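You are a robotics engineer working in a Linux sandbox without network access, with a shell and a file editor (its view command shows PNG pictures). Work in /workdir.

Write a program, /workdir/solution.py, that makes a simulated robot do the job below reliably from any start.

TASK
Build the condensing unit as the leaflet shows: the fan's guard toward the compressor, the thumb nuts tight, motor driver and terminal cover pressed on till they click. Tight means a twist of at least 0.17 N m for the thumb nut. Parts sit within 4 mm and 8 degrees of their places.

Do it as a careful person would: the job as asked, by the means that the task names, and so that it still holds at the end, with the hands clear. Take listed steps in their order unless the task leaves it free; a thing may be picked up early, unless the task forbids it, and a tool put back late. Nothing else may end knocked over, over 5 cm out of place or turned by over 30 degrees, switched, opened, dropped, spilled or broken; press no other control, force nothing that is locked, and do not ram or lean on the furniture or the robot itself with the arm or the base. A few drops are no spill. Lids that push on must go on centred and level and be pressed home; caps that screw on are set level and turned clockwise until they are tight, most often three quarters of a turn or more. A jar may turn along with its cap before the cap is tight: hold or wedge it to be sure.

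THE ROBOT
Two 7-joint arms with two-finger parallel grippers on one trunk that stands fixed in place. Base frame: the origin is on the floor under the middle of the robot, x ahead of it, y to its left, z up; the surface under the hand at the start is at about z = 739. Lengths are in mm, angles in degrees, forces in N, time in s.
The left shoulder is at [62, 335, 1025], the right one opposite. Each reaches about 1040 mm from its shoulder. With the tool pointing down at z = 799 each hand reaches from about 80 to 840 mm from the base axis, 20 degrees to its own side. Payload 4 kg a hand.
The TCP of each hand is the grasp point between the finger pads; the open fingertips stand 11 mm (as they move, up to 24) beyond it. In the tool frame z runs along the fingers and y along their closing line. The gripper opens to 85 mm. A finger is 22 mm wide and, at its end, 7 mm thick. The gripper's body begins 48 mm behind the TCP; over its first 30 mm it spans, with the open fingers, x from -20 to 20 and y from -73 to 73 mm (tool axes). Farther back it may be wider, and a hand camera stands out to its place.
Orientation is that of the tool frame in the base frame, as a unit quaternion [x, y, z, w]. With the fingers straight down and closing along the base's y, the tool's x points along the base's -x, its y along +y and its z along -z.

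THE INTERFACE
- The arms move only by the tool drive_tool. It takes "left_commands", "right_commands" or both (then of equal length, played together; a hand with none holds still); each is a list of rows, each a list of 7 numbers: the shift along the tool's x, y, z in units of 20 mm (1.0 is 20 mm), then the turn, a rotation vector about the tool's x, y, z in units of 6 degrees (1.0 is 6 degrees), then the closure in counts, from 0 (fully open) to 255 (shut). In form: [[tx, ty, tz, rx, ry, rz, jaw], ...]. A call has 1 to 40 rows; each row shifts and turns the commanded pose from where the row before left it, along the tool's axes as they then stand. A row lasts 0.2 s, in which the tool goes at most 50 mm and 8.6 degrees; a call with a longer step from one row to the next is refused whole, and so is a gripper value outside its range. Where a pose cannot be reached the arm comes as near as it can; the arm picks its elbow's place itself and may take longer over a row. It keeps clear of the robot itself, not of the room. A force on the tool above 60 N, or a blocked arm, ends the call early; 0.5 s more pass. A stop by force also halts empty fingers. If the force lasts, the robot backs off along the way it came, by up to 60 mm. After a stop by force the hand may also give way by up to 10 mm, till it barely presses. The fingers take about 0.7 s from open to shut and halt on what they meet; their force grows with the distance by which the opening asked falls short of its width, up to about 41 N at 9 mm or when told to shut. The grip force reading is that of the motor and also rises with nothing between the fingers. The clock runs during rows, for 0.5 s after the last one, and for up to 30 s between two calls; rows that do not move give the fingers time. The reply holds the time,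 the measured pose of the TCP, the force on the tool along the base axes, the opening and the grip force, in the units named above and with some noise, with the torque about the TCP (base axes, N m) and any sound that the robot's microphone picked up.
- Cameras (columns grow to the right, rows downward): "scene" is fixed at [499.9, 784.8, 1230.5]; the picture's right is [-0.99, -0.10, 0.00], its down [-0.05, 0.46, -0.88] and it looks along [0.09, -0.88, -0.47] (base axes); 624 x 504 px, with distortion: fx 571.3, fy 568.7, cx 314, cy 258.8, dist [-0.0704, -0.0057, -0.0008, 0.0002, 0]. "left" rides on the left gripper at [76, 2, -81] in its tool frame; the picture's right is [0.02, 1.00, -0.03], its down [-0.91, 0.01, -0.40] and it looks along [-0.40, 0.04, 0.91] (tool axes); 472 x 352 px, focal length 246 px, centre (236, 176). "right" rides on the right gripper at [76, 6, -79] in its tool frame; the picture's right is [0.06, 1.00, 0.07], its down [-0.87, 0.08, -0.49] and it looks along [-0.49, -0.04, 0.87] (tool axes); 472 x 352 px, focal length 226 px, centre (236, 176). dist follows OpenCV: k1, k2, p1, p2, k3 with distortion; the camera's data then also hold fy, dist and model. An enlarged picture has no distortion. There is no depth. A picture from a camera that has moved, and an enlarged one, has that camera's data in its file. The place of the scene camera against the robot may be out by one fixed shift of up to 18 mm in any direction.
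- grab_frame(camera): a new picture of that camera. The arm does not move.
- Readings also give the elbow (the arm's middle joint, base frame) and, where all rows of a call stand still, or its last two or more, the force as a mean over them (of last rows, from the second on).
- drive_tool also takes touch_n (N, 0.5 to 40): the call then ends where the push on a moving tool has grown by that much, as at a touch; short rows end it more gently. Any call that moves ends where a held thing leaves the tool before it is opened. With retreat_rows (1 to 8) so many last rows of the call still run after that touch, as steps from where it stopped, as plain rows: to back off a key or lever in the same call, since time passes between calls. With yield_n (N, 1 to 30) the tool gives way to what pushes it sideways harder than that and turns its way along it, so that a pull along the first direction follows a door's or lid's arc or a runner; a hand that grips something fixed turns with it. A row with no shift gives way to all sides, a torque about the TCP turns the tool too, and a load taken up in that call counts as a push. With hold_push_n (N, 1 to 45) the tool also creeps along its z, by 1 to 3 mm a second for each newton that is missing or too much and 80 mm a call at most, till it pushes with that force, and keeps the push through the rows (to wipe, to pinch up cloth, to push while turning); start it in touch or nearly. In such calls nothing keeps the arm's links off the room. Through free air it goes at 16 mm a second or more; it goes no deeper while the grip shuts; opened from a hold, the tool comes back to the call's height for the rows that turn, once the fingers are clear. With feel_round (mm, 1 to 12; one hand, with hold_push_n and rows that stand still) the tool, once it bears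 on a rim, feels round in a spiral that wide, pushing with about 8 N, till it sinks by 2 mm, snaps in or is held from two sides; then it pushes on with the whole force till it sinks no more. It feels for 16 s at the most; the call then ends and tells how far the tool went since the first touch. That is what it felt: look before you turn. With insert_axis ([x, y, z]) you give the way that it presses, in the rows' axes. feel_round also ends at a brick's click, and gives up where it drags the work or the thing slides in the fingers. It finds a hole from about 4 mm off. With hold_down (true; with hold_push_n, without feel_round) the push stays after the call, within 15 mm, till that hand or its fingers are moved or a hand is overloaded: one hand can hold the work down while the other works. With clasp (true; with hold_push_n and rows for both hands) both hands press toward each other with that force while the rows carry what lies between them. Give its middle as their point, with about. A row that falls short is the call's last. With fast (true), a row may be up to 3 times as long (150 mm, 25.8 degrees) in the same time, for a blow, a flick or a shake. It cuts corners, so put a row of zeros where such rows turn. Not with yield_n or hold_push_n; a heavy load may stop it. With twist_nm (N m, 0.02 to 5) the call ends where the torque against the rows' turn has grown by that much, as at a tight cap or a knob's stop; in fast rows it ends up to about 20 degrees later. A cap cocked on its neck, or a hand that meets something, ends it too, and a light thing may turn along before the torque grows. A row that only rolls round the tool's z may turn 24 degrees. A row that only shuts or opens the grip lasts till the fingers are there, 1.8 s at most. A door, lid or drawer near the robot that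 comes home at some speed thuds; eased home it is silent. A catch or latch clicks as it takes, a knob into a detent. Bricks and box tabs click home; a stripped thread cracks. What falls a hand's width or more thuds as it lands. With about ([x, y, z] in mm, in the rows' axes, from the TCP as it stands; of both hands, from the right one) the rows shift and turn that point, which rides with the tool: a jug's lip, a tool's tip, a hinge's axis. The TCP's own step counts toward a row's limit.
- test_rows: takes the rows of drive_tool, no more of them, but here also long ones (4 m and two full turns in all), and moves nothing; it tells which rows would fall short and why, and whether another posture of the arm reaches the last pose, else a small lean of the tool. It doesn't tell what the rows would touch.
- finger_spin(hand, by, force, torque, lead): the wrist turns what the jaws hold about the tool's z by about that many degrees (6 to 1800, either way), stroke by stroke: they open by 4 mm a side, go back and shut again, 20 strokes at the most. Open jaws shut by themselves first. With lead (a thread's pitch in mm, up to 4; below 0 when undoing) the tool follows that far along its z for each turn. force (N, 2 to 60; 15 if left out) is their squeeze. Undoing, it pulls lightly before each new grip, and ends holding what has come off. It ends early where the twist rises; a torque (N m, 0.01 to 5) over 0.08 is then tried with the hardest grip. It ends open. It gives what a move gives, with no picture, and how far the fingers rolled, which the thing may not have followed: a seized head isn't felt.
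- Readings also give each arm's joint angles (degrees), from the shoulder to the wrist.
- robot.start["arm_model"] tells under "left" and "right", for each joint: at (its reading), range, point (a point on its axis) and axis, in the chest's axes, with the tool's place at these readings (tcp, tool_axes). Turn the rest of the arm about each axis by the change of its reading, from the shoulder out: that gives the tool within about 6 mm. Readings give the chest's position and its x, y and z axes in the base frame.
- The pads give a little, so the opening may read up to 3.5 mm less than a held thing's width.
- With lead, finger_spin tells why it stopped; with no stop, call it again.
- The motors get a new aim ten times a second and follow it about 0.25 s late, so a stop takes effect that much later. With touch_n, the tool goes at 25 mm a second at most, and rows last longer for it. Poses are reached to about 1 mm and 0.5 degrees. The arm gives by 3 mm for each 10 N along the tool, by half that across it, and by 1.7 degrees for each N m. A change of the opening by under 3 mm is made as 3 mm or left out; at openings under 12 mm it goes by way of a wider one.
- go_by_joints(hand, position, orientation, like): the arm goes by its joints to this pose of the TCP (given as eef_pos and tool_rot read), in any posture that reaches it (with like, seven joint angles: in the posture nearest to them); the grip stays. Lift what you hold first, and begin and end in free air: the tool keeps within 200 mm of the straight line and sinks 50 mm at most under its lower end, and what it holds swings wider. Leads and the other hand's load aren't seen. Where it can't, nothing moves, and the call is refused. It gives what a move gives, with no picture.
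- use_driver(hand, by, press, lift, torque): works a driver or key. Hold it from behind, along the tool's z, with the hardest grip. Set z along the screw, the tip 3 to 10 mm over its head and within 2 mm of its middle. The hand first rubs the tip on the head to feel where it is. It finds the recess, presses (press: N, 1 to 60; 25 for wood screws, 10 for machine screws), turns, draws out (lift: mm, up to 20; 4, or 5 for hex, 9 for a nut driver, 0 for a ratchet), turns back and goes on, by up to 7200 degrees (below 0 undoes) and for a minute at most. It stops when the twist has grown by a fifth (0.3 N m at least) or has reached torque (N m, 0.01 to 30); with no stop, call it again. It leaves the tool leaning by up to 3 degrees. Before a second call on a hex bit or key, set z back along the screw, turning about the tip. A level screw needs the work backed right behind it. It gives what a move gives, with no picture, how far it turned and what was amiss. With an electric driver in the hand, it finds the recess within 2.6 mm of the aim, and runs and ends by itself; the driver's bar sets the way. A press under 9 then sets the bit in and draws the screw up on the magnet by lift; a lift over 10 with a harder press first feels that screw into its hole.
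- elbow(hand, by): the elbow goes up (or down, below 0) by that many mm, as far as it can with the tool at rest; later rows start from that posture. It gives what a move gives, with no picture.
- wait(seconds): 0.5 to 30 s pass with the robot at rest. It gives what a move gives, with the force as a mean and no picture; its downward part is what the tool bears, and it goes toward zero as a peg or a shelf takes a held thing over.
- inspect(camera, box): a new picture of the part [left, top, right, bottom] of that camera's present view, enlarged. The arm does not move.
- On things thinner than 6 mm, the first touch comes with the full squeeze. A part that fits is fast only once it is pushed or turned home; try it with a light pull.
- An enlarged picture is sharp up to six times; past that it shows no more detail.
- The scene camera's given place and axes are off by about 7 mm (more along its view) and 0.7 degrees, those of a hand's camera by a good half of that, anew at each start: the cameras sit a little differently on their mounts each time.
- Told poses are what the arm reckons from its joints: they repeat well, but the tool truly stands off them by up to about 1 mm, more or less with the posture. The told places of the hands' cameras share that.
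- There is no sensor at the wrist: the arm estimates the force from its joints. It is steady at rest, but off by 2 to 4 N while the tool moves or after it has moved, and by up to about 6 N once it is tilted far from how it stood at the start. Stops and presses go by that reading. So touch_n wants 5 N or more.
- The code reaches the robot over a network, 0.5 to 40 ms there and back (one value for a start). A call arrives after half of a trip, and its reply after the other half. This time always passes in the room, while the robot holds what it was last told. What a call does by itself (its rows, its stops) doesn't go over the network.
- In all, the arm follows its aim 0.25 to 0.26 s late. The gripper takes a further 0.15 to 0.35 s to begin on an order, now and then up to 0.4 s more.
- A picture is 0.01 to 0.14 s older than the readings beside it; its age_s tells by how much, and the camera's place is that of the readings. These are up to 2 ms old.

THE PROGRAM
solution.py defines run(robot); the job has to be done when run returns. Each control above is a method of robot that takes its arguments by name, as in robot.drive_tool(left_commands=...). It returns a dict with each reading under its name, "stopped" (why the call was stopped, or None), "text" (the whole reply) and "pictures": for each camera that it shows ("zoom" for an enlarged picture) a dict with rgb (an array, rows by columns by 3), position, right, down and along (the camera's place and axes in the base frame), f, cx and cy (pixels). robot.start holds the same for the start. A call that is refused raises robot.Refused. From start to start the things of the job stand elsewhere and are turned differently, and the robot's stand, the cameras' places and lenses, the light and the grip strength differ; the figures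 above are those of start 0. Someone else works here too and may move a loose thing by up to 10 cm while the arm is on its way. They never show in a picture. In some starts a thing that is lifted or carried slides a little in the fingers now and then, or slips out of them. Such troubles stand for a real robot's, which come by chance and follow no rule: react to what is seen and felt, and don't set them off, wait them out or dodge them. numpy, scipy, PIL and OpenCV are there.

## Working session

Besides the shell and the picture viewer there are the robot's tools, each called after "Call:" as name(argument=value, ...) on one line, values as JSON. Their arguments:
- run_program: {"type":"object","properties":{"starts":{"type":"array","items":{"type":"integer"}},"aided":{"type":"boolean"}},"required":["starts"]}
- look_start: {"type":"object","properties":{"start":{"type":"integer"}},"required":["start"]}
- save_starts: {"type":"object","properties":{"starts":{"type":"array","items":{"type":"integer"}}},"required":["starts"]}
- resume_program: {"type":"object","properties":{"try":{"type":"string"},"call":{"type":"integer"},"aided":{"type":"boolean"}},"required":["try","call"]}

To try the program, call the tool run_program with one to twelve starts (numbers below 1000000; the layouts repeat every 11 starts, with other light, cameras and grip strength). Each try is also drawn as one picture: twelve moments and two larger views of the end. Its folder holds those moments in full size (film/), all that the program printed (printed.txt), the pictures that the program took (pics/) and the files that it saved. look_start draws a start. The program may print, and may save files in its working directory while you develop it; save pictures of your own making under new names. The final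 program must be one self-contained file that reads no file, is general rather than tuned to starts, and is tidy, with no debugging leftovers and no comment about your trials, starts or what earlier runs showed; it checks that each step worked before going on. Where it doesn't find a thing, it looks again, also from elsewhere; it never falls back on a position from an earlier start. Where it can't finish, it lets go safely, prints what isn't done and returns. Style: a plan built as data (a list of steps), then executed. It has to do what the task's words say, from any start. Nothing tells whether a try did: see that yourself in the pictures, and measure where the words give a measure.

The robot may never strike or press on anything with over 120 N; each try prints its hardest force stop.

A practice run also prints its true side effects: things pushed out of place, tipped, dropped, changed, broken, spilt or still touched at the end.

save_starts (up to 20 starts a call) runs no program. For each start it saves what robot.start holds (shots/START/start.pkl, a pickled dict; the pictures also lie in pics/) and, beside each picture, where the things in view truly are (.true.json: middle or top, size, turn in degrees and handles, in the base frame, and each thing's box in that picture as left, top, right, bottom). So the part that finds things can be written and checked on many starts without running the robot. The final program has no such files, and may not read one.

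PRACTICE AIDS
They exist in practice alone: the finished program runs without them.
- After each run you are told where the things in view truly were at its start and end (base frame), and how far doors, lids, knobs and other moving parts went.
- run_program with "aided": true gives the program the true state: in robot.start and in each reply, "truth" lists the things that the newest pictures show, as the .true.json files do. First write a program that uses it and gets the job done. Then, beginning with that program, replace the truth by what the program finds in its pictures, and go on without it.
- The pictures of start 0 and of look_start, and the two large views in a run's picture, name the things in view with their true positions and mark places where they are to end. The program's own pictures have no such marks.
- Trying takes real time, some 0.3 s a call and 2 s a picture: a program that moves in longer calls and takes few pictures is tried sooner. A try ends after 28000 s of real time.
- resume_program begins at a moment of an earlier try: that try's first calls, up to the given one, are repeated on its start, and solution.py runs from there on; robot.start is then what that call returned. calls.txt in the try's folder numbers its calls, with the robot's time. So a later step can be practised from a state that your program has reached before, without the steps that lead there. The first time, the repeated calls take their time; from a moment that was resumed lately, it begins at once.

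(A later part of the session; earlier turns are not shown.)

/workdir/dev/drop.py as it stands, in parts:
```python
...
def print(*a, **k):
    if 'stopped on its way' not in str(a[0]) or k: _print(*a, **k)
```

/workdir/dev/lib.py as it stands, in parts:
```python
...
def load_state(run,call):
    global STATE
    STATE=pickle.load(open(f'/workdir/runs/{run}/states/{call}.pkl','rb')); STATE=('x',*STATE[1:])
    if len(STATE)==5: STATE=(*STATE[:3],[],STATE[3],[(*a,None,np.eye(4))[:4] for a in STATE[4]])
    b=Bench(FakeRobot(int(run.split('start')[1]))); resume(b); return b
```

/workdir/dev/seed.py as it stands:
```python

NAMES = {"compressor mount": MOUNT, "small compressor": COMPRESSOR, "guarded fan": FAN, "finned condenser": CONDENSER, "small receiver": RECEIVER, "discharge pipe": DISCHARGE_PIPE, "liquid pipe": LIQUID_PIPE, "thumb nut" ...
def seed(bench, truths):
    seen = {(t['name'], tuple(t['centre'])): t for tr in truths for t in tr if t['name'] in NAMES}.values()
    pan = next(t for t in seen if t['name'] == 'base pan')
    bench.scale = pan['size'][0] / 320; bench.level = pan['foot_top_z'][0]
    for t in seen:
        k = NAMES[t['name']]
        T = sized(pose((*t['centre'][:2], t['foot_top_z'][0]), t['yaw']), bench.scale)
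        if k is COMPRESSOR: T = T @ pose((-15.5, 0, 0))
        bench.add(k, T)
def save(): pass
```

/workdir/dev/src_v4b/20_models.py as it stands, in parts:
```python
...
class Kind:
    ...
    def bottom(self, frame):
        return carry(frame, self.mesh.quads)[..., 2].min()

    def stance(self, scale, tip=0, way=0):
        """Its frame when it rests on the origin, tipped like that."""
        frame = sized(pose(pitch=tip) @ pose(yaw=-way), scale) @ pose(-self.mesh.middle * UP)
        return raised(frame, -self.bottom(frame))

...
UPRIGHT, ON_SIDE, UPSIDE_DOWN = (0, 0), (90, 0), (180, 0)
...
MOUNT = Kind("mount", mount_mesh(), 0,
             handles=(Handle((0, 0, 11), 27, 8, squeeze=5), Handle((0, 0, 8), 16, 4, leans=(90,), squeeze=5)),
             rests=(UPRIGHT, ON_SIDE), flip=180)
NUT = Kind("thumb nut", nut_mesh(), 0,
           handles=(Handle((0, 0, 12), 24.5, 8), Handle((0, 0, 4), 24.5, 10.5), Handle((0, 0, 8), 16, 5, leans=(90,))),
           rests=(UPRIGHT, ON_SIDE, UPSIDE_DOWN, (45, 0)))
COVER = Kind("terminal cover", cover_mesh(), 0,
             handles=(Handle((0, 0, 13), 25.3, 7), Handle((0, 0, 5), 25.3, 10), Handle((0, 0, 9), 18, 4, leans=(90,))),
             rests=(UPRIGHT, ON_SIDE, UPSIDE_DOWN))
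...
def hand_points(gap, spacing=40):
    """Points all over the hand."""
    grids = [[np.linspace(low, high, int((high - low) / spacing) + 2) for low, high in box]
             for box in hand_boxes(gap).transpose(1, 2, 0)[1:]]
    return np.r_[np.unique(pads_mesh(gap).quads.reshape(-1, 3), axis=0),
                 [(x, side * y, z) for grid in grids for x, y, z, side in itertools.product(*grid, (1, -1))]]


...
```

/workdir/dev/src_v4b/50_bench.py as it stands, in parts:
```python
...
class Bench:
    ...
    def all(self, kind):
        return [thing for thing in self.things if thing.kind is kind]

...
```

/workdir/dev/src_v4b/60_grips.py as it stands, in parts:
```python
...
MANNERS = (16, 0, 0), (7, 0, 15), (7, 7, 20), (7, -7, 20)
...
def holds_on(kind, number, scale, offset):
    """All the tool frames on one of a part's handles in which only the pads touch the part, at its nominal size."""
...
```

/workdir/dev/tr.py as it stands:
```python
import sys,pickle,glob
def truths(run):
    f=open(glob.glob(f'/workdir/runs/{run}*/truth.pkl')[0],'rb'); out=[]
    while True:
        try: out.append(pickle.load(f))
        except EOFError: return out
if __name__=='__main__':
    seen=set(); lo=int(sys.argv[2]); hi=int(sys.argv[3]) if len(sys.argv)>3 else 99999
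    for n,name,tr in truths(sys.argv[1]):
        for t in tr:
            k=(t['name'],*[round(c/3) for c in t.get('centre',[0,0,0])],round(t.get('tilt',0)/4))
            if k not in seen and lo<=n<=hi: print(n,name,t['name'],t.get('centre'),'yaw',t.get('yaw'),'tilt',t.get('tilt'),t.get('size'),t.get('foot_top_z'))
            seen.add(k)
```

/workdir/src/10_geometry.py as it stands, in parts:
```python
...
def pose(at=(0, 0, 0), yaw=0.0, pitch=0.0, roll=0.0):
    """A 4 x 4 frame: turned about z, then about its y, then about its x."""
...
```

```bash
cd /workdir && cat dev/drop.py dev/notight.py dev/upto.py dev/build.sh dev/ev.sh; cat dev/side_test.py | head -50; cat dev/nut_test.py | head -50; cat dev/lib.py; cat src/01_dev.py
```

```text
_follow, _drive, _checkpoint = Bench.follow, Arm.drive, checkpoint
DROP = dict(step=None, done=set(), rng=None, cut=None, kinds=None, far=0.9)
def checkpoint(bench, name):
    if name != 'trouble': DROP['step'] = name
    _checkpoint(bench, name)
def follow(self, arm, goal):
    if DROP['rng'] is None: DROP['rng'] = np.random.default_rng(int(abs(arm.mount[0, 3]) * 1e4))
    if arm.load and DROP['step'] not in DROP['done'] and str(DROP['step']).startswith('set') and (DROP['kinds'] is None or arm.load.kind in DROP['kinds']):
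        DROP['done'].add(DROP['step']); DROP['cut'] = DROP['rng'].uniform(0, DROP['far'])
    _follow(self, arm, goal)
def drive(self, rows, **options):
    if DROP['cut'] is None: return _drive(self, rows, **options)
    k, DROP['cut'] = int(DROP['cut'] * len(rows)), None
    rows = [list(r) for r in rows[:k + 2]]
    for r in rows[k:]: r[6] = float(max(3 * (WIDE - self.gap - 12), 0))
    _drive(self, rows); self.rest(3)
    dev('INJECTED DROP', self.load.kind.name, self.load.middle)
    return False
Bench.follow, Arm.drive = follow, drive
DROP['kinds'] = list(STOCK)
_open, _recover, FAILS = open_steps, recover, Counter()
def recover(bench):
    FAILS[DROP['step']] += 1; _recover(bench)
def open_steps(bench):
    for name in [n for n in FAILS if FAILS[n] == 4]:
        print('GIVEN UP', name); FAILS[name] += 1
    return [s for s in _open(bench) if FAILS[s[0]] < 4]
_print = print
def print(*a, **k):
    if 'stopped on its way' not in str(a[0]) or k: _print(*a, **k)
PLAN = [s for s in PLAN if s[1] is not tighten]
PLAN = PLAN[:12]
#!/bin/bash
# build.sh [final] [extra file]
cd /workdir
if [ "$1" = final ]; then cat src/*.py | grep -v '# DEV$' > solution.py; else cat src/*.py $1 > solution.py; fi
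python3 -m py_compile solution.py && wc -l solution.py
#!/bin/bash
# ev.sh RUN "step" [pattern]: events of a step
awk -v s="== $2" '/== / && !/== trouble/ {on=index($0,s)>0} on' runs/$1/dev.txt | grep -E "${3:-INJECT|examine|TROUBLE|grip|plan move|in hand|down}" | grep -v "was stopped" | sed -E 's/ +/ /g; s/\[ /[/g; s/([0-9]\.[0-9])[0-9]( |\])/\1\2/g' | cut -c1-${W:-170}
exec(open('/workdir/dev/lib.py').read())
sys.path.insert(0,'/workdir/dev')
from tr import truths
rows=[]
for run in sorted(os.path.basename(r) for r in glob.glob('/workdir/runs/041*')):
    TR=list(truths(run))
    for p in sorted(glob.glob(f'/workdir/runs/{run}/snaps/*.png')):
        n,call,name=os.path.basename(p)[:-4].split('_',2); call=int(call)
        if name not in ('thumb_nut','mount','terminal_cover','receiver','motor_driver'): continue
        kind,T,seed_,views,others,tool,gap=load_snap(os.path.dirname(p)+f'/{n}.pkl')
        m=carry(T,kind.mesh.middle); e=unit(views[0].eye-m)
        if e[2]>0.75: continue
        ts=[t for c,_,ts in TR if call-1<=c<=call for t in ts if t['name'].endswith(kind.name)]
        t=min(ts,key=lambda t:norm(t['centre']-m),default=None)
        if not t or norm(t['centre']-m)>12: continue
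        s,F=locate(kind,[seed_],views,others,7,2)
        h=unit(e*(1,1,0)); R=np.array([h,np.cross(UP,h),UP])
        print(run[-3:],call,name[:9],f'el {np.degrees(np.arcsin(e[2])):.0f} tilt {t["tilt"]:.0f} s {s:.2f}','seed',np.round(R@(carry(seed_,kind.mesh.middle)-t['centre']),1),'fit',np.round(R@(carry(F,kind.mesh.middle)-t['centre']),1))
exec(open('/workdir/dev/lib.py').read())
sys.path.insert(0,'/workdir/dev')
from tr import truths
def mk(r,z0,z1,rc=7.9,rt=10.6): return Kind("thumb nut",Mesh(lathe([(4, 0), (rc-1, 0), (rc, 1), (rc, 5), (rt, 5), (r, z0), (r, z1), (rt, 16), (4, 16),(4, 0), (5, 0)], "yellow")),0)
cases=defaultdict(list)
for run in sorted(os.path.basename(r) for r in glob.glob('/workdir/runs/041*')+glob.glob('/workdir/runs/038*')):
    TR=list(truths(run))
    for p in sorted(glob.glob(f'/workdir/runs/{run}/snaps/*.png')):
        n,call,name=os.path.basename(p)[:-4].split('_',2); call=int(call)
        if name not in ('thumb_nut','turn','held_thumb_nut'): continue
        if name=='turn' and int(n)%10: continue
        if name=='held_thumb_nut' and int(n)%5: continue
        kind,T,seed_,views,others,tool,gap=load_snap(os.path.dirname(p)+f'/{n}.pkl')
        m=carry(T,kind.mesh.middle); e=unit(views[0].eye-m)
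        ts=[t for c,_,ts in TR if call-1<=c<=call for t in ts if t['name'].endswith(kind.name)]
        t=min(ts,key=lambda t:norm(t['centre']-m),default=None)
        if not t or norm(t['centre']-m)>12: continue
        g=name if name!='thumb_nut' else ('top' if e[2]>.75 else 'side')+str(90*round(t['tilt']/90))
        if len(cases[g])<25 and (g!='top0' or int(n)%8==0): cases[g].append((T,views,others,t['centre'],e))
for par in [(11.8,6.2,14.6),(12.1,6.2,14.6),(12.3,6.2,14.6),(12.1,6,15),(12.3,6,15),(12.45,6,15),(12.3,6,15,8,10.9)]:
    K=mk(*par); out=[]
    for g,cs in sorted(cases.items()):
        R=[]
        for T,views,others,c,e in cs:
            F=fit(K.mesh,T,views,others,(2,2,2*(g!='top0'),1,1,0,0),(.8,.5,.3,.3))
            d=carry(F,K.mesh.middle)-c; R.append((support(K.mesh,F,views,others),d@e,d[2]))
        R=np.array(R); out.append(f'{g[:7]} {R[:,0].mean():.2f}/{R[:,0].min():.2f} r{R[:,1].mean():.1f}±{R[:,1].std():.1f}')
    print(par,' | '.join(out),flush=True)
import pickle, json, inspect, sys, glob, os, time
for f in sorted(glob.glob('/workdir/src/*.py')): exec(compile(open(f).read(),f,'exec'))
np.set_printoptions(precision=2,suppress=True,linewidth=200)
def sheet(ims,cols=3):
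    ims=list(ims)
    while len(ims)%cols: ims.append(ims[0]*0)
    return np.vstack([np.hstack(ims[i:i+cols]) for i in range(0,len(ims),cols)])
def overlay(v,items,others=(),text='',gain=1):
    im=np.clip(255*(v.rgb[:,:,::-1]/255)**(1/gain),0,255).astype(np.uint8).copy()
    for mesh,T in items:
        loc,n,rim=v.trace(mesh,T,others,3)
        for p,r in zip(v.project(carry(T,loc)),rim):
            im[int(round(p[1])),int(round(p[0]))]=(255,0,255) if r>.5 else (0,200,0)
    cv2.putText(im,text,(5,15),0,0.5,(0,0,255),1)
    return im
def shift2d(v,mesh,T,others,mm):
    loc,n,rim=v.trace(mesh,T,others)
    P=carry(T,loc); px=v.project(P); k=v.f/v.depth(P).mean()
    b=np.round(np.arctan2(n[:,1],n[:,0])/(np.pi/8)).astype(int)%8
    c=np.zeros(2)
    for R,st in [(mm*k,3),(4,1)]:
        M=v.edge_map(st+1)
        g=np.arange(-R,R+.1,st); G=np.stack(np.meshgrid(g,g),-1).reshape(-1,2)+c
        q=np.clip(np.round(px[None]+G[:,None]).astype(int),0,v.size-1)
        sc=(M[b[None],q[...,1],q[...,0]]*np.where(rim,1,.5)).mean(1); c=G[sc.argmax()]
    return c
def T_of(p,q):
    T=pose(p); T[:3,:3]=Rotation.from_quat(q).as_matrix(); return T
def rectify(v,T,ua,va,ur,vr,k,st=10,off=(0,0,0),gain=1.):
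    U,W=np.meshgrid(np.arange(ur[0],ur[1],1/k),np.arange(vr[0],vr[1],np.sign(vr[1]-vr[0])/k))
    P=np.zeros(U.shape+(3,))+off; P[...,ua]=U; P[...,va]=W
    im=cv2.remap(v.rgb,v.project(carry(T,P)).astype(np.float32),None,cv2.INTER_CUBIC)
    im=(255*(np.clip(im[:,:,::-1],0,255)/255)**(1/gain)).astype(np.uint8).copy()
    for a in range(-400,400,st):
        for b in range(-400,400,st):
            x,y=int(round((a-ur[0])*k)),int(round((b-vr[0])*k*np.sign(vr[1]-vr[0])))
            cv2.circle(im,(x,y),1,(0,255,255) if a and b else (0,0,255),-1)
        if a%(2*st)==0:
            cv2.putText(im,str(a),(int((a-ur[0])*k)-8,10),0,.35,(255,0,0)); cv2.putText(im,str(a),(0,int((a-vr[0])*k*np.sign(vr[1]-vr[0]))+3),0,.35,(255,0,0))
    return im
def unpack(d,gap=85,pads=True,C=np.eye(4)):
    v=View.__new__(View); v.frame=d['frame']@C; v.f=d['f']; v.centre=d['centre']; v.rgb=cv2.imdecode(d['png'],1).astype(np.float32); v.size=np.array(v.rgb.shape[1::-1]); v.maps={}
    v.covers=[(fingers_mesh(gap,pads),d['tool'])]; return v
exec(open('/workdir/dev/seed.py').read().split('def save')[0])
class FakeRobot:
    def __init__(s,n): s.start=pickle.load(open(f'/workdir/shots/{n%11}/start.pkl','rb'))
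    def grab_frame(s,camera): return s.start
def load_survey(n,run='018'):
    D=pickle.load(open(f'/workdir/runs/{run}_start{n}/survey.pkl','rb'))
    b=Bench(FakeRobot(n)); seed(b,D['truth'])
    cf=f'/workdir/dev/cal_{run}_{n}.pkl'
    if not os.path.exists(cf):
        for a in b.arms:
            a.mount,a.gap=D['mount'][a.name]; a.calibrate([unpack(d,pads=False) for d in D['pads'][a.name]])
        pickle.dump({a.name:a.correction for a in b.arms},open(cf,'wb'))
    C=pickle.load(open(cf,'rb'))
    return b,[unpack(d,C=C[a]) for a,d in D['wide']],[(k,T,unpack(d,C=C[a])) for a,k,T,d in D['zoom']]
def load_snap(f):
    D=pickle.load(open(f,'rb')); G=globals()
    return G[D['items'][0][0]],D['items'][0][1],D['seed'],[unpack(d,d['gap']) for d in D['views']],[(G[n].mesh,T) for n,T in D['others'] if n in G],D['views'][0]['tool'],D['views'][0]['gap']
def snaps_of(pat):
    for p in sorted(glob.glob(pat)): yield p.split('/')[-3]+' '+os.path.basename(p)[:-4], load_snap(os.path.dirname(p)+'/'+os.path.basename(p)[:3]+'.pkl')
def load_state(run,call):
    global STATE
    STATE=pickle.load(open(f'/workdir/runs/{run}/states/{call}.pkl','rb')); STATE=('x',*STATE[1:])
    if len(STATE)==5: STATE=(*STATE[:3],[],STATE[3],[(*a,None,np.eye(4))[:4] for a in STATE[4]])
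    b=Bench(FakeRobot(int(run.split('start')[1]))); resume(b); return b
import pickle, os, time  # DEV
np.set_printoptions(precision=2, suppress=True, linewidth=200)  # DEV
COUNT = [0, 0]  # DEV
def dev(*a): print(f"[{COUNT[1]}]", *[round(float(x), 2) if isinstance(x, (float, np.floating)) else x for x in a], flush=True, file=open('dev.txt', 'a') if os.path.exists('log.txt') else None)  # DEV
def snap(tag, views, items, others=(), seed=None):  # DEV
    if not os.path.exists('printed.txt'): return  # DEV
    os.makedirs('snaps', exist_ok=True); ims = []; COUNT[0] += 1  # DEV
    for v in views:  # DEV
        im = np.clip(255 * (v.rgb[:, :, ::-1] / 255) ** .8, 0, 255).astype(np.uint8).copy()  # DEV
        for mesh, T in items:  # DEV
            loc, n, rim = v.trace(mesh, T, others, 3)  # DEV
            for p, r in zip(np.rint(v.project(carry(T, loc))).astype(int), rim): im[p[1], p[0]] = (255, 0, 255) if r > .5 else (0, 220, 0)  # DEV
        cv2.putText(im, f'{COUNT[0]} [{COUNT[1]}] {tag}', (5, 15), 0, .5, (0, 0, 255), 1); ims.append(im)  # DEV
    cv2.imwrite(f'snaps/{COUNT[0]:03d}_{COUNT[1]}_{tag.replace(" ", "_")}.png', np.hstack(ims))  # DEV
    names = {id(k.mesh): n for n, k in globals().items() if isinstance(k, Kind)}  # DEV
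    pickle.dump(dict(views=[pack(v) for v in views], items=[(names.get(id(m)), T) for m, T in items], others=[(names.get(id(m)), T) for m, T in others], seed=seed), open(f'snaps/{COUNT[0]:03d}.pkl', 'wb'))  # DEV
class Spy:  # DEV
    def __init__(s, robot): s.robot = robot; s.start = robot.start; s.Refused = robot.Refused; s.log = open('log.txt', 'w'); s.truth = robot.start.get('truth')  # DEV
    def __getattr__(s, name):  # DEV
        def call(**k):  # DEV
            r = getattr(s.robot, name)(**k); COUNT[1] += 1; s.truth = r.get('truth')  # DEV
            if s.truth: pickle.dump((COUNT[1], name, s.truth), open('truth.pkl', 'ab'))  # DEV
            a = k.get('hand') or k.get('camera') or ('left' if 'left_commands' in k else 'right')  # DEV
            extra = [l for l in r['text'].split('\n') if not l.startswith(('left_', 'right_', 'chest', 't:', 'left joints', 'right joints'))]  # DEV
            print(COUNT[1], name, {x: (len(y) if x.endswith('commands') else y) for x, y in k.items()}, *[r.get(x) for x in ('t', a + '_eef_pos', a + '_ft_force', a + '_wrist_torque', a + '_finger_gap', a + '_finger_force', a + '_joint angles') if x in r], extra if name != 'inspect' else '', file=s.log, flush=True)  # DEV
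            return r  # DEV
        return call  # DEV
def pack(v): return dict(frame=v.frame, f=v.f, centre=v.centre, png=cv2.imencode('.png', v.rgb.astype(np.uint8))[1], tool=v.covers[0][1], gap=v.gap)  # DEV
STATE = None; T0 = time.time()  # DEV
def seats(): return [s[3] for s in PLAN if len(s) > 3]  # DEV
def checkpoint(bench, name):  # DEV
    dev('==', name, round(time.time() - T0)); names = {id(k): n for n, k in globals().items() if isinstance(k, Kind)}  # DEV
    os.makedirs('states', exist_ok=True); pickle.dump((name, bench.level, bench.scale, bench.ground, [(names[id(t.kind)], t.frame, t.seat and seats().index(t.seat), t.fast, t.astray) for t in bench.things], [(a.correction, a.opening, a.load and bench.things.index(a.load), a.hold) for a in bench.arms]), open(f'states/{COUNT[1]}.pkl', 'wb'))  # DEV
def resume(bench):  # DEV
    if STATE is None: return  # DEV
    name, bench.level, bench.scale, bench.ground, things, arms = STATE  # DEV
    bench.things = [Thing(globals()[n], f, None if s is None else seats()[s], *rest) for n, f, s, *rest in things]  # DEV
    for a, (c, o, l, h) in zip(bench.arms, arms): a.correction, a.opening, a.load, a.hold = c, o, None if l is None else bench.things[l], h  # DEV
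    if name == 'trouble' and hasattr(a.robot, 'Refused'): recover(bench)  # DEV
def truly(bench, frame):  # DEV
    t = min(getattr(bench.arms[0].robot, 'truth', None) or [dict(centre=(0, 0, 0))], key=lambda t: norm(t.get('centre', (0, 0, 0)) - carry(frame, (0, 0, 8))))  # DEV
    return [t.get(k) for k in ('centre', 'yaw', 'tilt')]  # DEV
```

```bash
cd /workdir && cat src/40_arm.py
```

```text
# ---------------------------------------------------------------- an arm

EASY_MOMENT = 33.8      # N m that a shoulder lifts briskly, the arm's own weight included


def pointing(at, bearing, tilt=0.0, lean=0.0):
    """The tool pointing down with its camera toward the bearing; tilt swings the fingers that way too."""
    return pose(at, bearing, roll=lean) @ pose(pitch=-tilt, roll=180)


def backed(tool, by):
    return tool @ pose((0, 0, -by))


def apart(tool, other):
    """How far two tool frames are apart; a degree counts as 4 mm."""
    return norm(untwist(inv(tool) @ other) * (1, 1, 1, 4, 4, 4))


class Arm:
    """One arm with its gripper and its camera."""

    def __init__(self, robot, name):
        self.robot, self.name = robot, name
        self.side = 1 if name == "left" else -1
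        model = robot.start["arm_model"][name]
        joints = np.array([*model["point"], model["tcp"]])
        self.shoulder = np.r_[joints[0, :2], joints[1, 2]] + robot.start["chest position"]
        self.upper, self.fore, self.hand = (norm(joints[k + 2] - joints[k]) for k in (1, 3, 5))
        self.home = pointing(self.shoulder + (330, 130 * self.side, 0), 20 * self.side)
        self.opening = WIDE
        self.load, self.hold = None, np.eye(4)
        self.clicked = False
        self.note(robot.start)
        picture = self.robot.grab_frame(camera=name)["pictures"][name]
        self.lens = View(picture)
        self.mount = inv(self.tool) @ self.lens.frame
        self.correction = np.eye(4)
        self.views = []

    def note(self, reply):
        self.reply = reply
        self.tool = pose(reply[self.name + "_eef_pos"])
        self.tool[:3, :3] = Rotation.from_quat(reply[self.name + "_tool_rot"]).as_matrix()
        self.gap = reply[self.name + "_finger_gap"]
        self.force = np.array(reply[self.name + "_ft_force"])
        self.torque = np.array(reply[self.name + "_wrist_torque"])
        self.clicked |= bool(re.search("heard.*(snap|click)", reply["text"]))
        if self.load:
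            self.load.frame = self.tool @ self.hold
        return reply

    @property
    def grips(self):
        return self.reply[self.name + "_finger_force"] > 4 and self.gap > self.opening + 1

    @property
    def wound(self):
        """Whether the joints have strayed far from the posture with the elbow up."""
        return np.abs(self.reply[self.name + "_joint angles"] - self.posture(self.tool)).max() > 35

    @property
    def at_home(self):
        return apart(self.tool, self.home) < 30 and not self.wound

    def take(self, thing):
        """From now on the thing rides with the tool."""
        self.load, self.hold = thing, inv(self.tool) @ thing.frame

    def vantage(self, place, height=300.0, lean=0.0):
        """A tool frame from which the camera looks down on a place, past the fingers; with a lean, from one side."""
        way = (place - self.shoulder) * (1, 1, 0)
        out = np.clip(norm(way) - 0.4 * height, 450, 800)
        return pose(place, heading(way), roll=lean) @ pointing((out - norm(way), 0, height), 0, 38)

    def wrist(self, tools):
        return tools[..., :3, 3] - self.hand * tools[..., :3, 2] - self.shoulder

    def posture(self, tools):
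        """The joint angles that give these tool frames with the elbow up."""
        tools = np.reshape(tools, (-1, 4, 4))
        wrist = self.wrist(tools)
        span = np.linalg.norm(wrist, axis=1)
        bend = np.arccos(np.clip((span ** 2 - self.upper ** 2 - self.fore ** 2) / (2 * self.upper * self.fore), -1, 1))
        turn = np.arctan2(wrist[:, 1], wrist[:, 0])
        dip = np.arccos(wrist[:, 2] / span) - np.arctan2(np.sin(bend), self.upper / self.fore + np.cos(bend))
        m = Rotation.from_euler("ZY", np.c_[turn, dip + bend]).inv().as_matrix() @ tools[:, :3, :3]
        angles = np.c_[-turn, dip, 0 * dip, bend, np.arctan2(m[:, 1, 2], m[:, 0, 2]),
                       np.arccos(np.clip(m[:, 2, 2], -1, 1)), np.arctan2(-m[:, 2, 1], m[:, 2, 0])]
        return np.degrees(angles) * self.side ** np.arange(1, 8)

    def strain(self, tools, weight=0.0):
        """How awkward each tool frame is with a load of that weight (N): 0 if easy, infinite if out of reach."""
        tools = np.reshape(tools, (-1, 4, 4))
        _, dip, _, bend, swivel, wrist, roll = np.abs(self.posture(tools)).T
        out = np.linalg.norm(tools[:, :2, 3] - self.shoulder[:2], axis=1) / 1000
        moment = 16.4 * np.sin(np.radians(dip)) + 6.1 * np.sin(np.radians(dip + bend)) + (11.9 + weight) * out
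        strain = np.maximum([(36 - bend) / 6, (25 - wrist) / 6, 3 * (moment - EASY_MOMENT)], 0).sum(0)
        able = (bend > 18) & (bend < 140) & (wrist > 10) & (wrist < 114) & (roll < 160) & (swivel < 120)
        return np.where(able, strain + (roll / 110) ** 2, np.inf)

    def within_reach(self, tool):
        """The tool frame, drawn toward the shoulder as far as the elbow and the wrist need it."""
        tools = np.tile(tool, (200, 1, 1))
        tools[:, :3, 3] -= np.outer(2 * np.arange(200), unit(self.wrist(tool) * (1, 1, 0)))
        bend, wrist = self.posture(tools)[:, [3, 5]].T
        return tools[np.argmax((bend > 18) & (wrist < 114))]

    def swing(self, start, goal):
        """Tool frames from start to goal, in which the wrist stays within its range.

        The load, or else the wrist, goes straight. The hand rights itself on the way if that suits the arm better.
        """
        def way(righting):
            angle = abs(last - first) + norm(tilts[1] - tilts[0]) + righting * norm(tilts[0] + tilts[1]) / 4
            tools = []
            for t in np.linspace(0, 1, int(norm(ends[1] - ends[0]) / 25 + angle / 8) + 2):
                tilt = (tilts[0] + t * (tilts[1] - tilts[0])) * max(1 - righting * t * (1 - t), 0)
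                tool = pointing((0, 0, 0), first + t * (last - first)) @ twist(tilt)
                tool[:3, 3] = (start + t * (goal - start))[:3, 3]
                if not self.load:
                    tool[:2, 3] = (self.shoulder + ends[0] + t * (ends[1] - ends[0]) + self.hand * tool[:3, 2])[:2]
                tools.append(tool)
            drawn = np.array([self.within_reach(tool) for tool in tools])
            excess = np.abs(self.posture(drawn)[:, [4, 6]]) - (125, 165)
            return 5 * righting + np.abs(drawn - tools).max() + 10 * excess.max(initial=0), np.array(tools)

        def bearing(tool):
            """Where the camera is, counted on past a half turn if the wrist is rolled that far."""
            guess = heading(self.wrist(tool)) - self.side * self.posture(tool)[0, [4, 6]].sum()
            return guess + wrap(heading(tool[:3, 0]) - guess)

        ends, first, last = [self.wrist(start), self.wrist(goal)], bearing(start), bearing(goal)
        tilts = [untwist(inv(pointing(tool[:3, 3], bearing(tool))) @ tool) for tool in (start, goal)]
        return min(map(way, (0, 4, 8)), key=itemgetter(0))[1]

    def row(self, step=np.zeros(6)):
        return [float(x) for x in (*step[:3] / 20, *step[3:] / 6, np.clip(3 * (WIDE - self.opening), 0, 255))]

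    def drive(self, rows, **options):
        """Plays the rows; tells whether they ran through, without a stop and without falling short."""
        for first in range(0, len(rows), 40):
            self.note(self.robot.drive_tool(**{self.name + "_commands": rows[first:first + 40]}, **options))
            if self.reply["stopped"] or "out of reach" in self.reply["text"]:
                return False
        return True

    def move(self, *tools, pace=40.0, rest=0, **options):
        """Goes through the tool frames at `pace` mm a row; tells whether it got there, or nearly, without a stop."""
        rows, here = [], self.tool
        for tool in tools:
            whole, start = untwist(inv(here) @ tool), here
            count = int(max(norm(whole[:3]) / pace, norm(whole[3:]) / min(8.3, pace))) + 1
            for k in range(count):
                there = start @ twist(whole * (k + 1) / count)
                rows.append(self.row(untwist(inv(here) @ there)))
                here = there
        if self.drive(rows + [self.row()] * rest, **options):
            return True
        if not self.reply["stopped"]: dev("short", untwist(inv(here) @ self.tool))  # DEV
        return not self.reply["stopped"] and apart(self.tool, here) < 30

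    def rest(self, rows=2):
        self.drive([self.row()] * rows)

    def set_opening(self, opening):
        self.opening = float(np.clip(opening, 0, WIDE))
        self.rest(2)

    def unwind(self):
        """Goes home by the joints, which leaves the elbow up and the wrist in the middle of its range."""
        self.note(self.robot.go_by_joints(
            hand=self.name, position=self.home[:3, 3].tolist(), like=self.posture(self.home)[0].tolist(),
            orientation=Rotation.from_matrix(self.home[:3, :3]).as_quat().tolist()))

    def look(self, points=None, margin=8.0):
        """A view enlarged round the points, or the camera's whole view."""
        self.lens.frame = self.tool @ self.mount @ self.correction
        size = self.lens.size
        middle = half = size / 2
        if points is not None:
            pixels = self.lens.project(points)
            border = margin * self.lens.f / self.lens.depth(points).mean()
            low, high = np.clip([pixels.min(0) - border, pixels.max(0) + border], 0, size)
            half = half * max(((high - low) / size).max(), 1 / 6)
            middle = np.clip((low + high) / 2, half, size - half)
        box = np.rint([*middle - half, *middle + half]).astype(int).tolist()
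        picture = self.robot.inspect(camera=self.name, box=box)["pictures"]["zoom"]
        View.last = round(self.gap)  # DEV
        return View(picture, self.correction, [(fingers_mesh(round(self.gap)), self.tool)])

    def clear_view(self, tool, place):
        """The tool frame, shifted on its level till the camera sees a place past the fingers and their load."""
        def cost(shifted):
            return norm(shifted - tool) + 1.5 * norm((shifted @ self.mount)[:2, 3] - place[:2])

        ring = lathe([(6, 0), (16, 0)], "", pose(place), 8)[0].reshape(-1, 3)
        solids = [(fingers_mesh(round(self.gap)), np.eye(4)), (self.load.kind.mesh, self.hold)]
        tools = sorted((pose((x, y, 0)) @ tool for x, y in itertools.product(range(-160, 161, 20), repeat=2)), key=cost)
        self.lens.frame = self.mount
        return next((shifted for shifted, strain in zip(tools, self.strain(tools))
                     if np.isfinite(strain) and self.lens.shows(carry(inv(shifted), ring), solids).all()), tool)

    def look_at_pads(self):
        """Views of the two finger pads, in the tool's frame."""
        corners = np.array(list(itertools.product((-11, 11), (self.gap / 2, self.gap / 2 + 7), (-27, 12))))
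        views = [self.look(carry(self.tool, corners * (1, side, 1)), 10) for side in (-1, 1)]
        for view in views:
            view.frame = inv(self.tool) @ view.frame
            view.covers = [(fingers_mesh(round(self.gap), pads=False), np.eye(4))]
        return views

    def correct(self, change):
        """Moves the camera on the hand, in the views that are kept too."""
        self.correction = self.correction @ change
        for view in self.views:
            view.frame = view.frame @ change

    def calibrate(self, views):
        """Finds how the camera really sits on the hand, from where it sees the finger pads."""
        pads, camera = pads_mesh(self.gap), self.mount
        best = 0.6, np.eye(4)
        for shift in itertools.product((0, -5, 5), repeat=3):
            seen = camera @ pose(shift) @ inv(camera)
            seen = fit(pads, seen, views, [], (6, 6, 6, 0.3, 0.3, 0.3, 0), (4, 3, 2, 1.5, 1), camera)
            seen = fit(pads, seen, views, [], (3, 3, 3, 2, 2, 2, 0), (1, 0.5, 0.3, 0.2, 0.1), camera)
            best = max(best, (support(pads, seen, views, []), seen), key=itemgetter(0))
            if best[0] > 0.88:
                break
        self.correct(inv(camera) @ inv(best[1]) @ camera)
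        dev("calibration", self.name, best[0], untwist(self.correction))  # DEV
        snap("pads", views[:2], [(pads, best[1])])  # DEV
```

```bash
cd /workdir; cat /tmp/ex2.txt; grep -H "GIVEN UP" runs/041*/printed.txt | cut -c15-; for r in 234 240; do grep -n "does not come" runs/041_start$r/printed.txt; done; grep -vE '^(ok>ok|none>none|miss>ok|far>ok|WRONG>ok|far>far)' dev/ex_last.txt | cut -c1-150 | head -5
```

```text
231/printed.txt:GIVEN UP set thumb nut 2
231/printed.txt:GIVEN UP set thumb nut 3
231/printed.txt:GIVEN UP set the condenser
231/printed.txt:GIVEN UP set the liquid pipe
231/printed.txt:GIVEN UP set the discharge pipe
232/printed.txt:GIVEN UP set the receiver
232/printed.txt:GIVEN UP set the liquid pipe
233/printed.txt:GIVEN UP set the fan
233/printed.txt:GIVEN UP set the discharge pipe
235/printed.txt:GIVEN UP set thumb nut 3
235/printed.txt:GIVEN UP set the motor driver
236/printed.txt:GIVEN UP set the terminal cover
237/printed.txt:GIVEN UP set the condenser
237/printed.txt:GIVEN UP set the liquid pipe
237/printed.txt:GIVEN UP set the discharge pipe
239/printed.txt:GIVEN UP set the fan
240/printed.txt:GIVEN UP set the compressor
240/printed.txt:GIVEN UP set thumb nut 1
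240/printed.txt:GIVEN UP set thumb nut 2
241/printed.txt:GIVEN UP set thumb nut 2
241/printed.txt:GIVEN UP set thumb nut 3
241/printed.txt:GIVEN UP set the fan
241/printed.txt:GIVEN UP set the receiver
241/printed.txt:GIVEN UP set the condenser
241/printed.txt:GIVEN UP set the liquid pipe
241/printed.txt:GIVEN UP set the discharge pipe
10:Trouble with 'set thumb nut 3': the thumb nut does not come to hand.
11:Trouble with 'set thumb nut 1': the thumb nut does not come to hand.
14:Trouble with 'set thumb nut 2': the thumb nut does not come to hand.
15:Trouble with 'set thumb nut 2': the thumb nut does not come to hand.
WRONG>WRONG 231:644 terminal c 0.68>0.68 tilt 180 bot 0 top 0.92 like 0.57 s 0.61 0.67 0.68 | None 9s
WRONG>WRONG 231:650 terminal c 0.72>0.73 tilt 179 bot 0 top 0.93 like 0.58 s 0.64 0.74 0.73 | None 9s
WRONG>far 231:1244 discharge  0.75>0.00 tilt 151 bot 0 top 0.40 like 0.26 s 0.62 0.62 0.66 | ([34, -23, -6], 4, None) 5s
WRONG>WRONG 232:958 receiver 0.66>0.92 tilt 90 bot 0 top 0.72 like 0.71 s 0.92 0.92 0.92 | None 2s
WRONG>far 235:377 thumb nut 0.85>0.51 tilt 52 bot 32 top 0.49 like -0.47 s 0.25 0.26 0.67 | ([2, 1, -7], 95, None) 9s
```

```bash
cd /workdir && for i in $(seq 1 56); do if [ -s /tmp/ex2.txt ]; then break; else sleep 10; fi; done; sleep 2; cat /tmp/ex2.txt; ls -la dev/ex_last.txt
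```

```text
-rw-r--r-- 1 agent agent 31302 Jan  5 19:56 dev/ex_last.txt
```

```bash
cd /workdir && W=150 dev/ev.sh 041_start234 "set thumb nut 3" "INJECT|examine|TROUBLE|\] grip |plan move|sight thumb" | head -50
```

```text
[559] grip thumb nut ('left', 0, 0, 0, 0.0, 0.0, 0.3)
[562] sight thumb nut [555.8 -151.3 746.3 ] 0.7 moved [-0.6 -1.1 0. -0. 0. 0.3] support 0.88
[569] INJECTED DROP thumb nut [615.0 48.5 880.3]
[570] TROUBLE the thumb nut has slipped
[574] sight thumb nut [685.0 11.1 782.9] -0.2 moved [-0.5 -0.1 0. -0. -0. -0.0] support 0.73
[575] sight thumb nut [727.8 100.8 782.9] 0.1 moved [0.1 0.1 0. -0. 0. -0.1 ] support 0.81
[581] examine thumb nut [629.6 93.9 846.8] -> thumb nut [645.7 66.7 800.6] tilt 95.4 bottom 42.9 support 0.47
[587] examine thumb nut [645.7 66.7 800.6] -> thumb nut [650.0 41.6 765.0] tilt 178.6 bottom 11.1 support 0.79
[587] plan move 6.6 (array([592.57, -100. , 757.2]), 90)
[587] grip thumb nut ('left', 16, 47, -42, -0.0, 13.5, 3.0)
[589] sight thumb nut [649.4 42.0 773.2 ] -174.3 moved [0.7 0.5 -0.6 0.2 -1.5 -0.1] support 0.9
[602] sight thumb nut [592.6 -99.3 757.1] -88.8 moved [-0.4 -0.5 0.1 0.7 -0.5 -0.3] support 0.86
[602] plan move 7.0 (array([592.57, -100. , 757.2]), 90)
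[602] grip thumb nut ('right', 0, 0, 0, 0.0, 0.1, 0.0)
[606] sight thumb nut [596.1 -98.9 756.9 ] -89.3 moved [-0.3 -0.1 3.5 -0.4 0.2 -0.1] support 0.93
[618] sight thumb nut [592.5 -99.6 756.9 ] -90.6 moved [-0.4 -0.1 -0.0 -0.8 0.3 -0.2] support 0.94
[618] plan move 7.0 (array([592.57, -100. , 757.2]), 90)
[618] grip thumb nut ('right', 0, 0, 0, 0.0, 0.1, 0.0)
[620] sight thumb nut [592.3 -99.7 756.7] -90.3 moved [-0.0 0.1 -0.1 0.3 -0.1 -0.0] support 0.94
[632] sight thumb nut [593.2 -100.1 756.8] -89.8 moved [-0.3 0.3 0.6 -0.2 -0.0 0.2] support 0.94
[632] plan move 7.3 (array([592.57, -100. , 757.2]), 90)
[632] grip thumb nut ('right', 0, 0, 0, 0.0, 0.1, 0.0)
[634] sight thumb nut [592.9 -100.2 756.6 ] -90.0 moved [-0.1 0.1 -0.3 0.0 0.0 0.0] support 0.95
[646] sight thumb nut [593.7 -99.1 757.0] -90.2 moved [-0.5 -0.6 1.1 -0.6 0.1 0.0] support 0.94
[646] TROUBLE the thumb nut does not come to hand
[653] sight thumb nut [593.8 -98.8 756.9] -91.1 moved [-0.3 -0.2 0.1 0.5 0.4 0.1 ] support 0.82
[656] sight thumb nut [685.2 10.8 782.9] -0.2 moved [0.1 -0.0 0. 0. 0. 0. ] support 0.88
[657] sight thumb nut [727.9 100.6 782.9] 0.2 moved [0.1 -0.0 0. -0. 0. 0.0] support 0.89
[657] plan move 1.3 (array([600. , -100. , 746.3]), 0)
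[657] grip thumb nut ('right', 20, -24, 66, 0.0, 13.9, 5.8)
[660] sight thumb nut [594.4 -99.2 757.5] -92.4 moved [0.7 0.0 0.6 -2.0 0.6 0.1] support 0.86
[673] sight thumb nut [600.8 -99.5 746.3 ] -44.7 moved [0.2 0.9 0. -0. -0. 0.2] support 0.87
[673] grip thumb nut ('left', 0, 0, 0, 0.0, 0.0, 0.3)
[678] sight thumb nut [600.0 -100.7 746.3 ] -44.5 moved [0.2 -1.4 0. 0. -0. 0.2] support 0.88
[691] sight thumb nut [629.0 91.7 782.9] 0.5 moved [0.4 -0.4 0. -0. -0. 0.5] support 0.91
```

```bash
cd /workdir && ls runs/041_start234/states | sort -n | tr '\n' ' '; cat > dev/m1.py <<'E'
exec(open('/workdir/dev/lib.py').read())
b=load_state('041_start234',646)
nut=[t for t in b.all(NUT) if not t.seat][0]
print(nut.frame, NUT.bottom(nut.frame)-b.level, b.scale)
for kind in (NUT,COVER,MOUNT):
  nut.kind=kind
  for rest in (UPRIGHT,ON_SIDE,UPSIDE_DOWN):
    F=pose((600,-335,b.level))@kind.stance(b.scale,*rest)
    for n,h in enumerate(kind.handles):
      if h.leans!=(0,): continue
      for play,off,fee in MANNERS[1:]:
        H=holds_on(kind,n,b.scale,off); tools=F@H; gap=h.width*b.scale+play; body=hand_points(round(gap))
        heights = tools[:, 2, :3] @ body.T + tools[:, 2, 3:] - b.level
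        m1=(heights[:,body[:,2]>-30]-1).min(1); m2=(heights[:,body[:,2]<=-30]-8).min(1)
        tilt=np.degrees(np.arctan2(tools[:,2,0],-tools[:,2,2]))
        print(kind.name[:9],rest[0],n,off,' '.join(f'{t:.0f}:{a:.0f}/{c:.0f}' for t,a,c in sorted(zip(tilt,m1,m2)) if c>-5 and a>-2 and abs(t)<80 and not -15<t<50))
E
python3 dev/m1.py
```

```text
2.pkl 74.pkl 85.pkl 116.pkl 136.pkl 146.pkl 186.pkl 223.pkl 234.pkl 267.pkl 284.pkl 295.pkl 306.pkl 341.pkl 360.pkl 371.pkl 400.pkl 415.pkl 427.pkl 464.pkl 474.pkl 488.pkl 498.pkl 506.pkl 555.pkl 570.pkl 587.pkl 646.pkl 657.pkl 691.pkl 710.pkl 737.pkl 756.pkl 766.pkl 775.pkl 803.pkl 816.pkl 849.pkl 912.pkl 921.pkl 933.pkl 964.pkl 982.pkl 991.pkl 1003.pkl 1018.pkl 1027.pkl 1041.pkl 1059.pkl 1070.pkl 1094.pkl 1139.pkl 1150.pkl 1175.pkl [[ -0.    -0.01   0.93 593.74]
 [ -0.46  -0.8   -0.01 -99.17]
 [  0.8   -0.46  -0.   757.05]
 [  0.     0.     0.     1.  ]] -0.5461631040408292 0.9284071273704125
thumb nut 0 0 0 -42:3/5 -36:3/19 -30:3/33 -24:3/47 -18:3/50 54:1/22 60:1/10 66:-0/-2
thumb nut 0 0 7 -42:-2/0 -36:-1/15 -30:-0/30 -24:0/44 -18:1/48 54:7/28 60:7/16 66:6/4
thumb nut 0 0 -7 -42:8/9 -36:7/23 -30:7/37 -24:6/49 -18:5/52
thumb nut 0 1 0 
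thumb nut 0 1 7 
thumb nut 0 1 -7 -42:-2/-0
thumb nut 90 0 0 -42:3/5 -36:3/19 -30:3/34 -24:3/47 -18:3/50 54:2/22 60:1/10 66:-0/-2
thumb nut 90 0 7 -42:-1/0 -36:-1/15 -30:-0/30 -24:0/44 -18:1/48 54:7/28 60:7/16 66:6/4
thumb nut 90 0 -7 -48:8/-5 -42:8/10 -36:7/23 -30:7/37 -24:6/50 -18:5/52
thumb nut 90 1 0 -42:1/3 -36:1/17 -30:1/31 -24:1/44 -18:1/48 54:-0/20 60:-1/9 66:-1/-3
thumb nut 90 1 7 -24:-2/42 -18:-1/45 54:6/26 60:5/15 66:5/3
thumb nut 90 1 -7 -42:6/7 -36:5/21 -30:4/35 -24:4/47 -18:3/50
thumb nut 180 0 0 
thumb nut 180 0 7 54:-0/20 60:-1/9 66:-1/-3
thumb nut 180 0 -7 -42:0/2 -36:-0/16 -30:-1/29 -24:-1/42
thumb nut 180 1 0 -42:1/2 -36:1/17 -30:1/31 -24:1/44 -18:1/47 54:-0/20 60:-1/9 66:-1/-3
thumb nut 180 1 7 -18:-1/45 54:5/26 60:5/15 66:5/3
thumb nut 180 1 -7 -42:5/7 -36:5/21 -30:4/35 -24:4/47 -18:3/50
terminal  0 0 0 -42:5/7 -36:5/21 -30:5/35 -24:5/48 -18:5/52 54:3/24 60:2/12 66:1/-1
terminal  0 0 7 -42:0/2 -36:1/17 -30:2/32 -24:2/46 -18:3/49 54:9/29 60:8/18 66:8/5
terminal  0 0 -7 -48:9/-3 -42:10/11 -36:9/25 -30:9/39 -24:8/51 -18:7/54
terminal  0 1 0 
terminal  0 1 7 54:-1/20 60:-1/9 66:-1/-3
terminal  0 1 -7 -42:-1/1 -36:-1/15 -30:-2/28
terminal  90 0 0 -42:5/6 -36:5/21 -30:5/35 -24:5/48 -18:5/51 54:3/23 60:2/11 66:1/-1
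terminal  90 0 7 -42:-0/2 -36:1/17 -30:1/31 -24:2/45 -18:3/49 54:8/29 60:8/17 66:7/5
terminal  90 0 -7 -48:9/-4 -42:9/11 -36:9/25 -30:8/38 -24:8/51 -18:7/53
terminal  90 1 0 -42:2/3 -36:2/18 -30:2/32 -24:2/45 -18:2/49 54:1/21 60:0/10 66:-0/-3
terminal  90 1 7 -30:-2/29 -24:-1/42 -18:-0/46 54:6/27 60:6/16 66:6/4
terminal  90 1 -7 -42:6/8 -36:6/22 -30:5/36 -24:5/48 -18:4/51
terminal  180 0 0 
terminal  180 0 7 54:1/22 60:1/10 66:0/-2
terminal  180 0 -7 -42:2/4 -36:2/18 -30:1/31 -24:0/44 -18:-0/46
terminal  180 1 0 -42:2/4 -36:2/18 -30:2/32 -24:2/46 -18:2/49 54:1/22 60:0/10 66:-0/-2
terminal  180 1 7 -36:-2/14 -30:-1/29 -24:-1/43 -18:0/47 54:7/27 60:6/16 66:6/4
terminal  180 1 -7 -42:7/8 -36:6/22 -30:6/36 -24:5/48 -18:4/51
mount 0 0 0 -42:2/4 -36:2/18 -30:2/32 -24:2/46 -18:2/49 54:1/21 60:-0/9 66:-1/-3
mount 0 0 7 -36:-2/14 -30:-1/29 -24:-1/43 -18:0/47 54:6/27 60:6/15 66:5/3
mount 0 0 -7 -42:7/8 -36:6/22 -30:6/36 -24:5/49 -18:4/51
mount 90 0 0 -42:5/6 -36:5/21 -30:5/35 -24:5/48 -18:5/52 54:3/24 60:2/12 66:2/-1
mount 90 0 7 -42:0/2 -36:1/17 -30:1/31 -24:2/45 -18:3/49 54:9/29 60:8/18 66:8/6
mount 90 0 -7 -48:9/-3 -42:10/11 -36:9/25 -30:8/38 -24:8/51 -18:7/54
mount 180 0 0 
mount 180 0 7 54:1/21 60:0/10 66:-0/-2
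mount 180 0 -7 -42:1/3 -36:1/17 -30:0/30 -24:-0/43 -18:-1/46
```

```bash
cd /workdir && cat /tmp/ex2.txt; W=200 dev/ev.sh 041_start231 "set the condenser" "INJECT|examine|TROUBLE|\] grip|plan move|in hand" | head -40; sed -n '940,952p' runs/041_start231/log.txt | cut -c1-260; python3 dev/tr.py 041_start231 935 960 | grep -i cond | head -30
```

```text
[887] grip condenser ('left', 0, 24, 24, 0.0, 1.6, 8.2)
[892] gripped -0.1 32.6 [-0.5 0.2 -0.6 -0.1 0.0 0.1 ] [0.9 -1. 2.7]
[894] in hand condenser [-0.2 0.6 0. 0.1 0.1 -0.0] support 0.9 [0.0 -0. -1.1 -0. 2.1 0. ] 0.57
[896] INJECTED DROP condenser [687.6 160.9 867.7]
[897] TROUBLE the condenser has slipped
[914] examine condenser [686.5 -5.6 880.3] -> condenser [720.4 -3.4 761. ] tilt 99.2 bottom 0.0 support 0.0
[929] examine condenser [680. 130. 749.2] -> condenser [672.7 129.7 757.2] tilt 93.7 bottom 0.0 support 0.86
[932] plan move 6.9 (array([487.08, -369.45, 749.2]), 90)
[932] grip condenser ('left', 21, 39, 42, 0.0, 3.6, 3.7)
[937] gripped -1.0 18.8 [-0.1 0.6 0.6 -0.3 -0.1 0.1] [-0.1 -1.9 3.3]
[939] in hand condenser [0.0 0. 0. 0.0 -0.1 0.1] support 0.2 [5.9 0.2 -1.2 0. -7.3 -0. ] 0.32
[939] in hand condenser [0.0 0. 0. 0.0 -0.1 0.1] support 0.2 [-10.9 1.5 18.7 0. 0.8 0. ] 0.32
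[939] in hand condenser [0.0 0. 0. 0.0 -0.1 0.1] support 0.2 slid [-4.1 1.3 12.5 0. -0.0 -0. ] 0.36
[939] in hand condenser [-4.1 1.3 12.5 0. -0.0 -0. ] support 0.3 [-2.0 0.3 2.4 -0. -51.2 0. ] 0.42
[939] TROUBLE the condenser has slipped
[957] examine condenser [610.2 -107.3 904.7] -> condenser [612.8 -86.4 932.9] tilt 4.0 bottom 130.1 support 0.0
[970] examine condenser [635. 40. 761.2] -> condenser [638.0 49.6 768.9] tilt 76.2 bottom 0.0 support 0.85
[974] plan move 5.2 (array([487.08, -369.45, 749.2]), 90)
[974] grip condenser ('left', 21, 56, 42, 0.0, 9.0, 3.7)
[980] gripped -1.0 19.0 [0.1 0.1 -0.4 -0.2 -0.2 -0.1] [-2.1 0.3 2.5]
[981] TROUBLE the condenser has slipped
[996] examine condenser [637.2 49.8 899.3] -> condenser [669.1 40.3 771.5] tilt 67.9 bottom 0.0 support 0.74
[1000] plan move 9.9 None
[1000] TROUBLE the hands can't move the condenser as it lies
940 drive_tool {'left_commands': 2} 2752.1 [746.0, 114.1, 911.3] [-0.9, -1.4, 2.1] [0.5, 0.16, 0.2] 13.5 19.8 [-11.5, 51.8, -36.7, 73.4, 3.4, 32.9, 52.1] []
941 drive_tool {'left_commands': 40} 2756.3 [685.4, -105.9, 926.4] [-1.3, -0.7, 2.1] [0.33, 0.2, 0.26] 7.5 0.0 [25.8, 45.7, -11.6, 74.6, 2.3, 21.7, 14.0] ['stopped in row 18 (left hand): the held thing left the tool; the commanded pose is now the measured one'
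942 drive_tool {'left_commands': 40} 2764.9 [389.5, 459.9, 1024.5] [0.7, -1.2, 0.2] [0.23, 0.16, -0.31] 9.9 0.0 [-7.6, 7.9, 16.1, 102.3, -2.2, 70.2, 4.2] []
943 drive_tool {'left_commands': 1} 2765.6 [389.5, 459.9, 1024.5] [0.8, -1.1, 0.2] [0.22, 0.16, -0.31] 9.9 0.1 [-7.6, 7.9, 16.1, 102.3, -2.2, 70.2, 4.2] []
944 drive_tool {'right_commands': 28} 2771.7 [566.7, -148.2, 1039.0] [2.3, 2.0, -1.3] [-0.01, 0.0, 0.05] 85.2 0.2 [5.7, 11.1, -16.5, 109.0, 10.4, 22.6, -9.4] []
945 inspect {'camera': 'right', 'box': [76, 85, 360, 296]} 
946 inspect {'camera': 'right', 'box': [0, 15, 452, 352]} 
947 drive_tool {'right_commands': 28} 2779.3 [390.9, -460.5, 1024.8] [1.9, 2.4, 1.5] [0.04, 0.31, 0.15] 85.2 0.1 [-21.0, 8.0, 1.1, 101.9, -0.4, 69.8, 2.3] []
948 drive_tool {'left_commands': 26} 2786.1 [518.4, 227.5, 1039.4] [-0.7, -0.4, 2.5] [0.11, 0.33, 0.07] 85.2 0.1 [10.4, 1.3, -2.0, 119.9, -0.3, 20.6, 0.5] []
949 inspect {'camera': 'left', 'box': [172, 126, 275, 203]} 
950 inspect {'camera': 'left', 'box': [61, 88, 228, 212]} 
951 drive_tool {'left_commands': 26} 2792.2 [390.5, 460.8, 1025.2] [0.8, 0.0, 1.7] [0.19, 0.13, 0.0] 85.2 0.0 [-8.5, 8.0, 15.5, 102.2, -2.4, 70.2, 4.9] []
952 drive_tool {'right_commands': 40} 2800.8 [473.9, -48.3, 976.1] [2.9, 2.8, -2.0] [-0.11, 0.06, -0.1] 85.2 0.1 [34.5, 22.1, -28.0, 114.6, 72.4, 51.6, -80.4] []
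938 drive_tool finned condenser [696.0, 106.0, 829.0] yaw 130.0 tilt 31 [21.0, 134.0, 122.0] [760.0, 898.0]
941 drive_tool finned condenser [638.0, 50.0, 768.0] yaw 91.0 tilt 77 [21.0, 134.0, 122.0] [739.0, 798.0]
```

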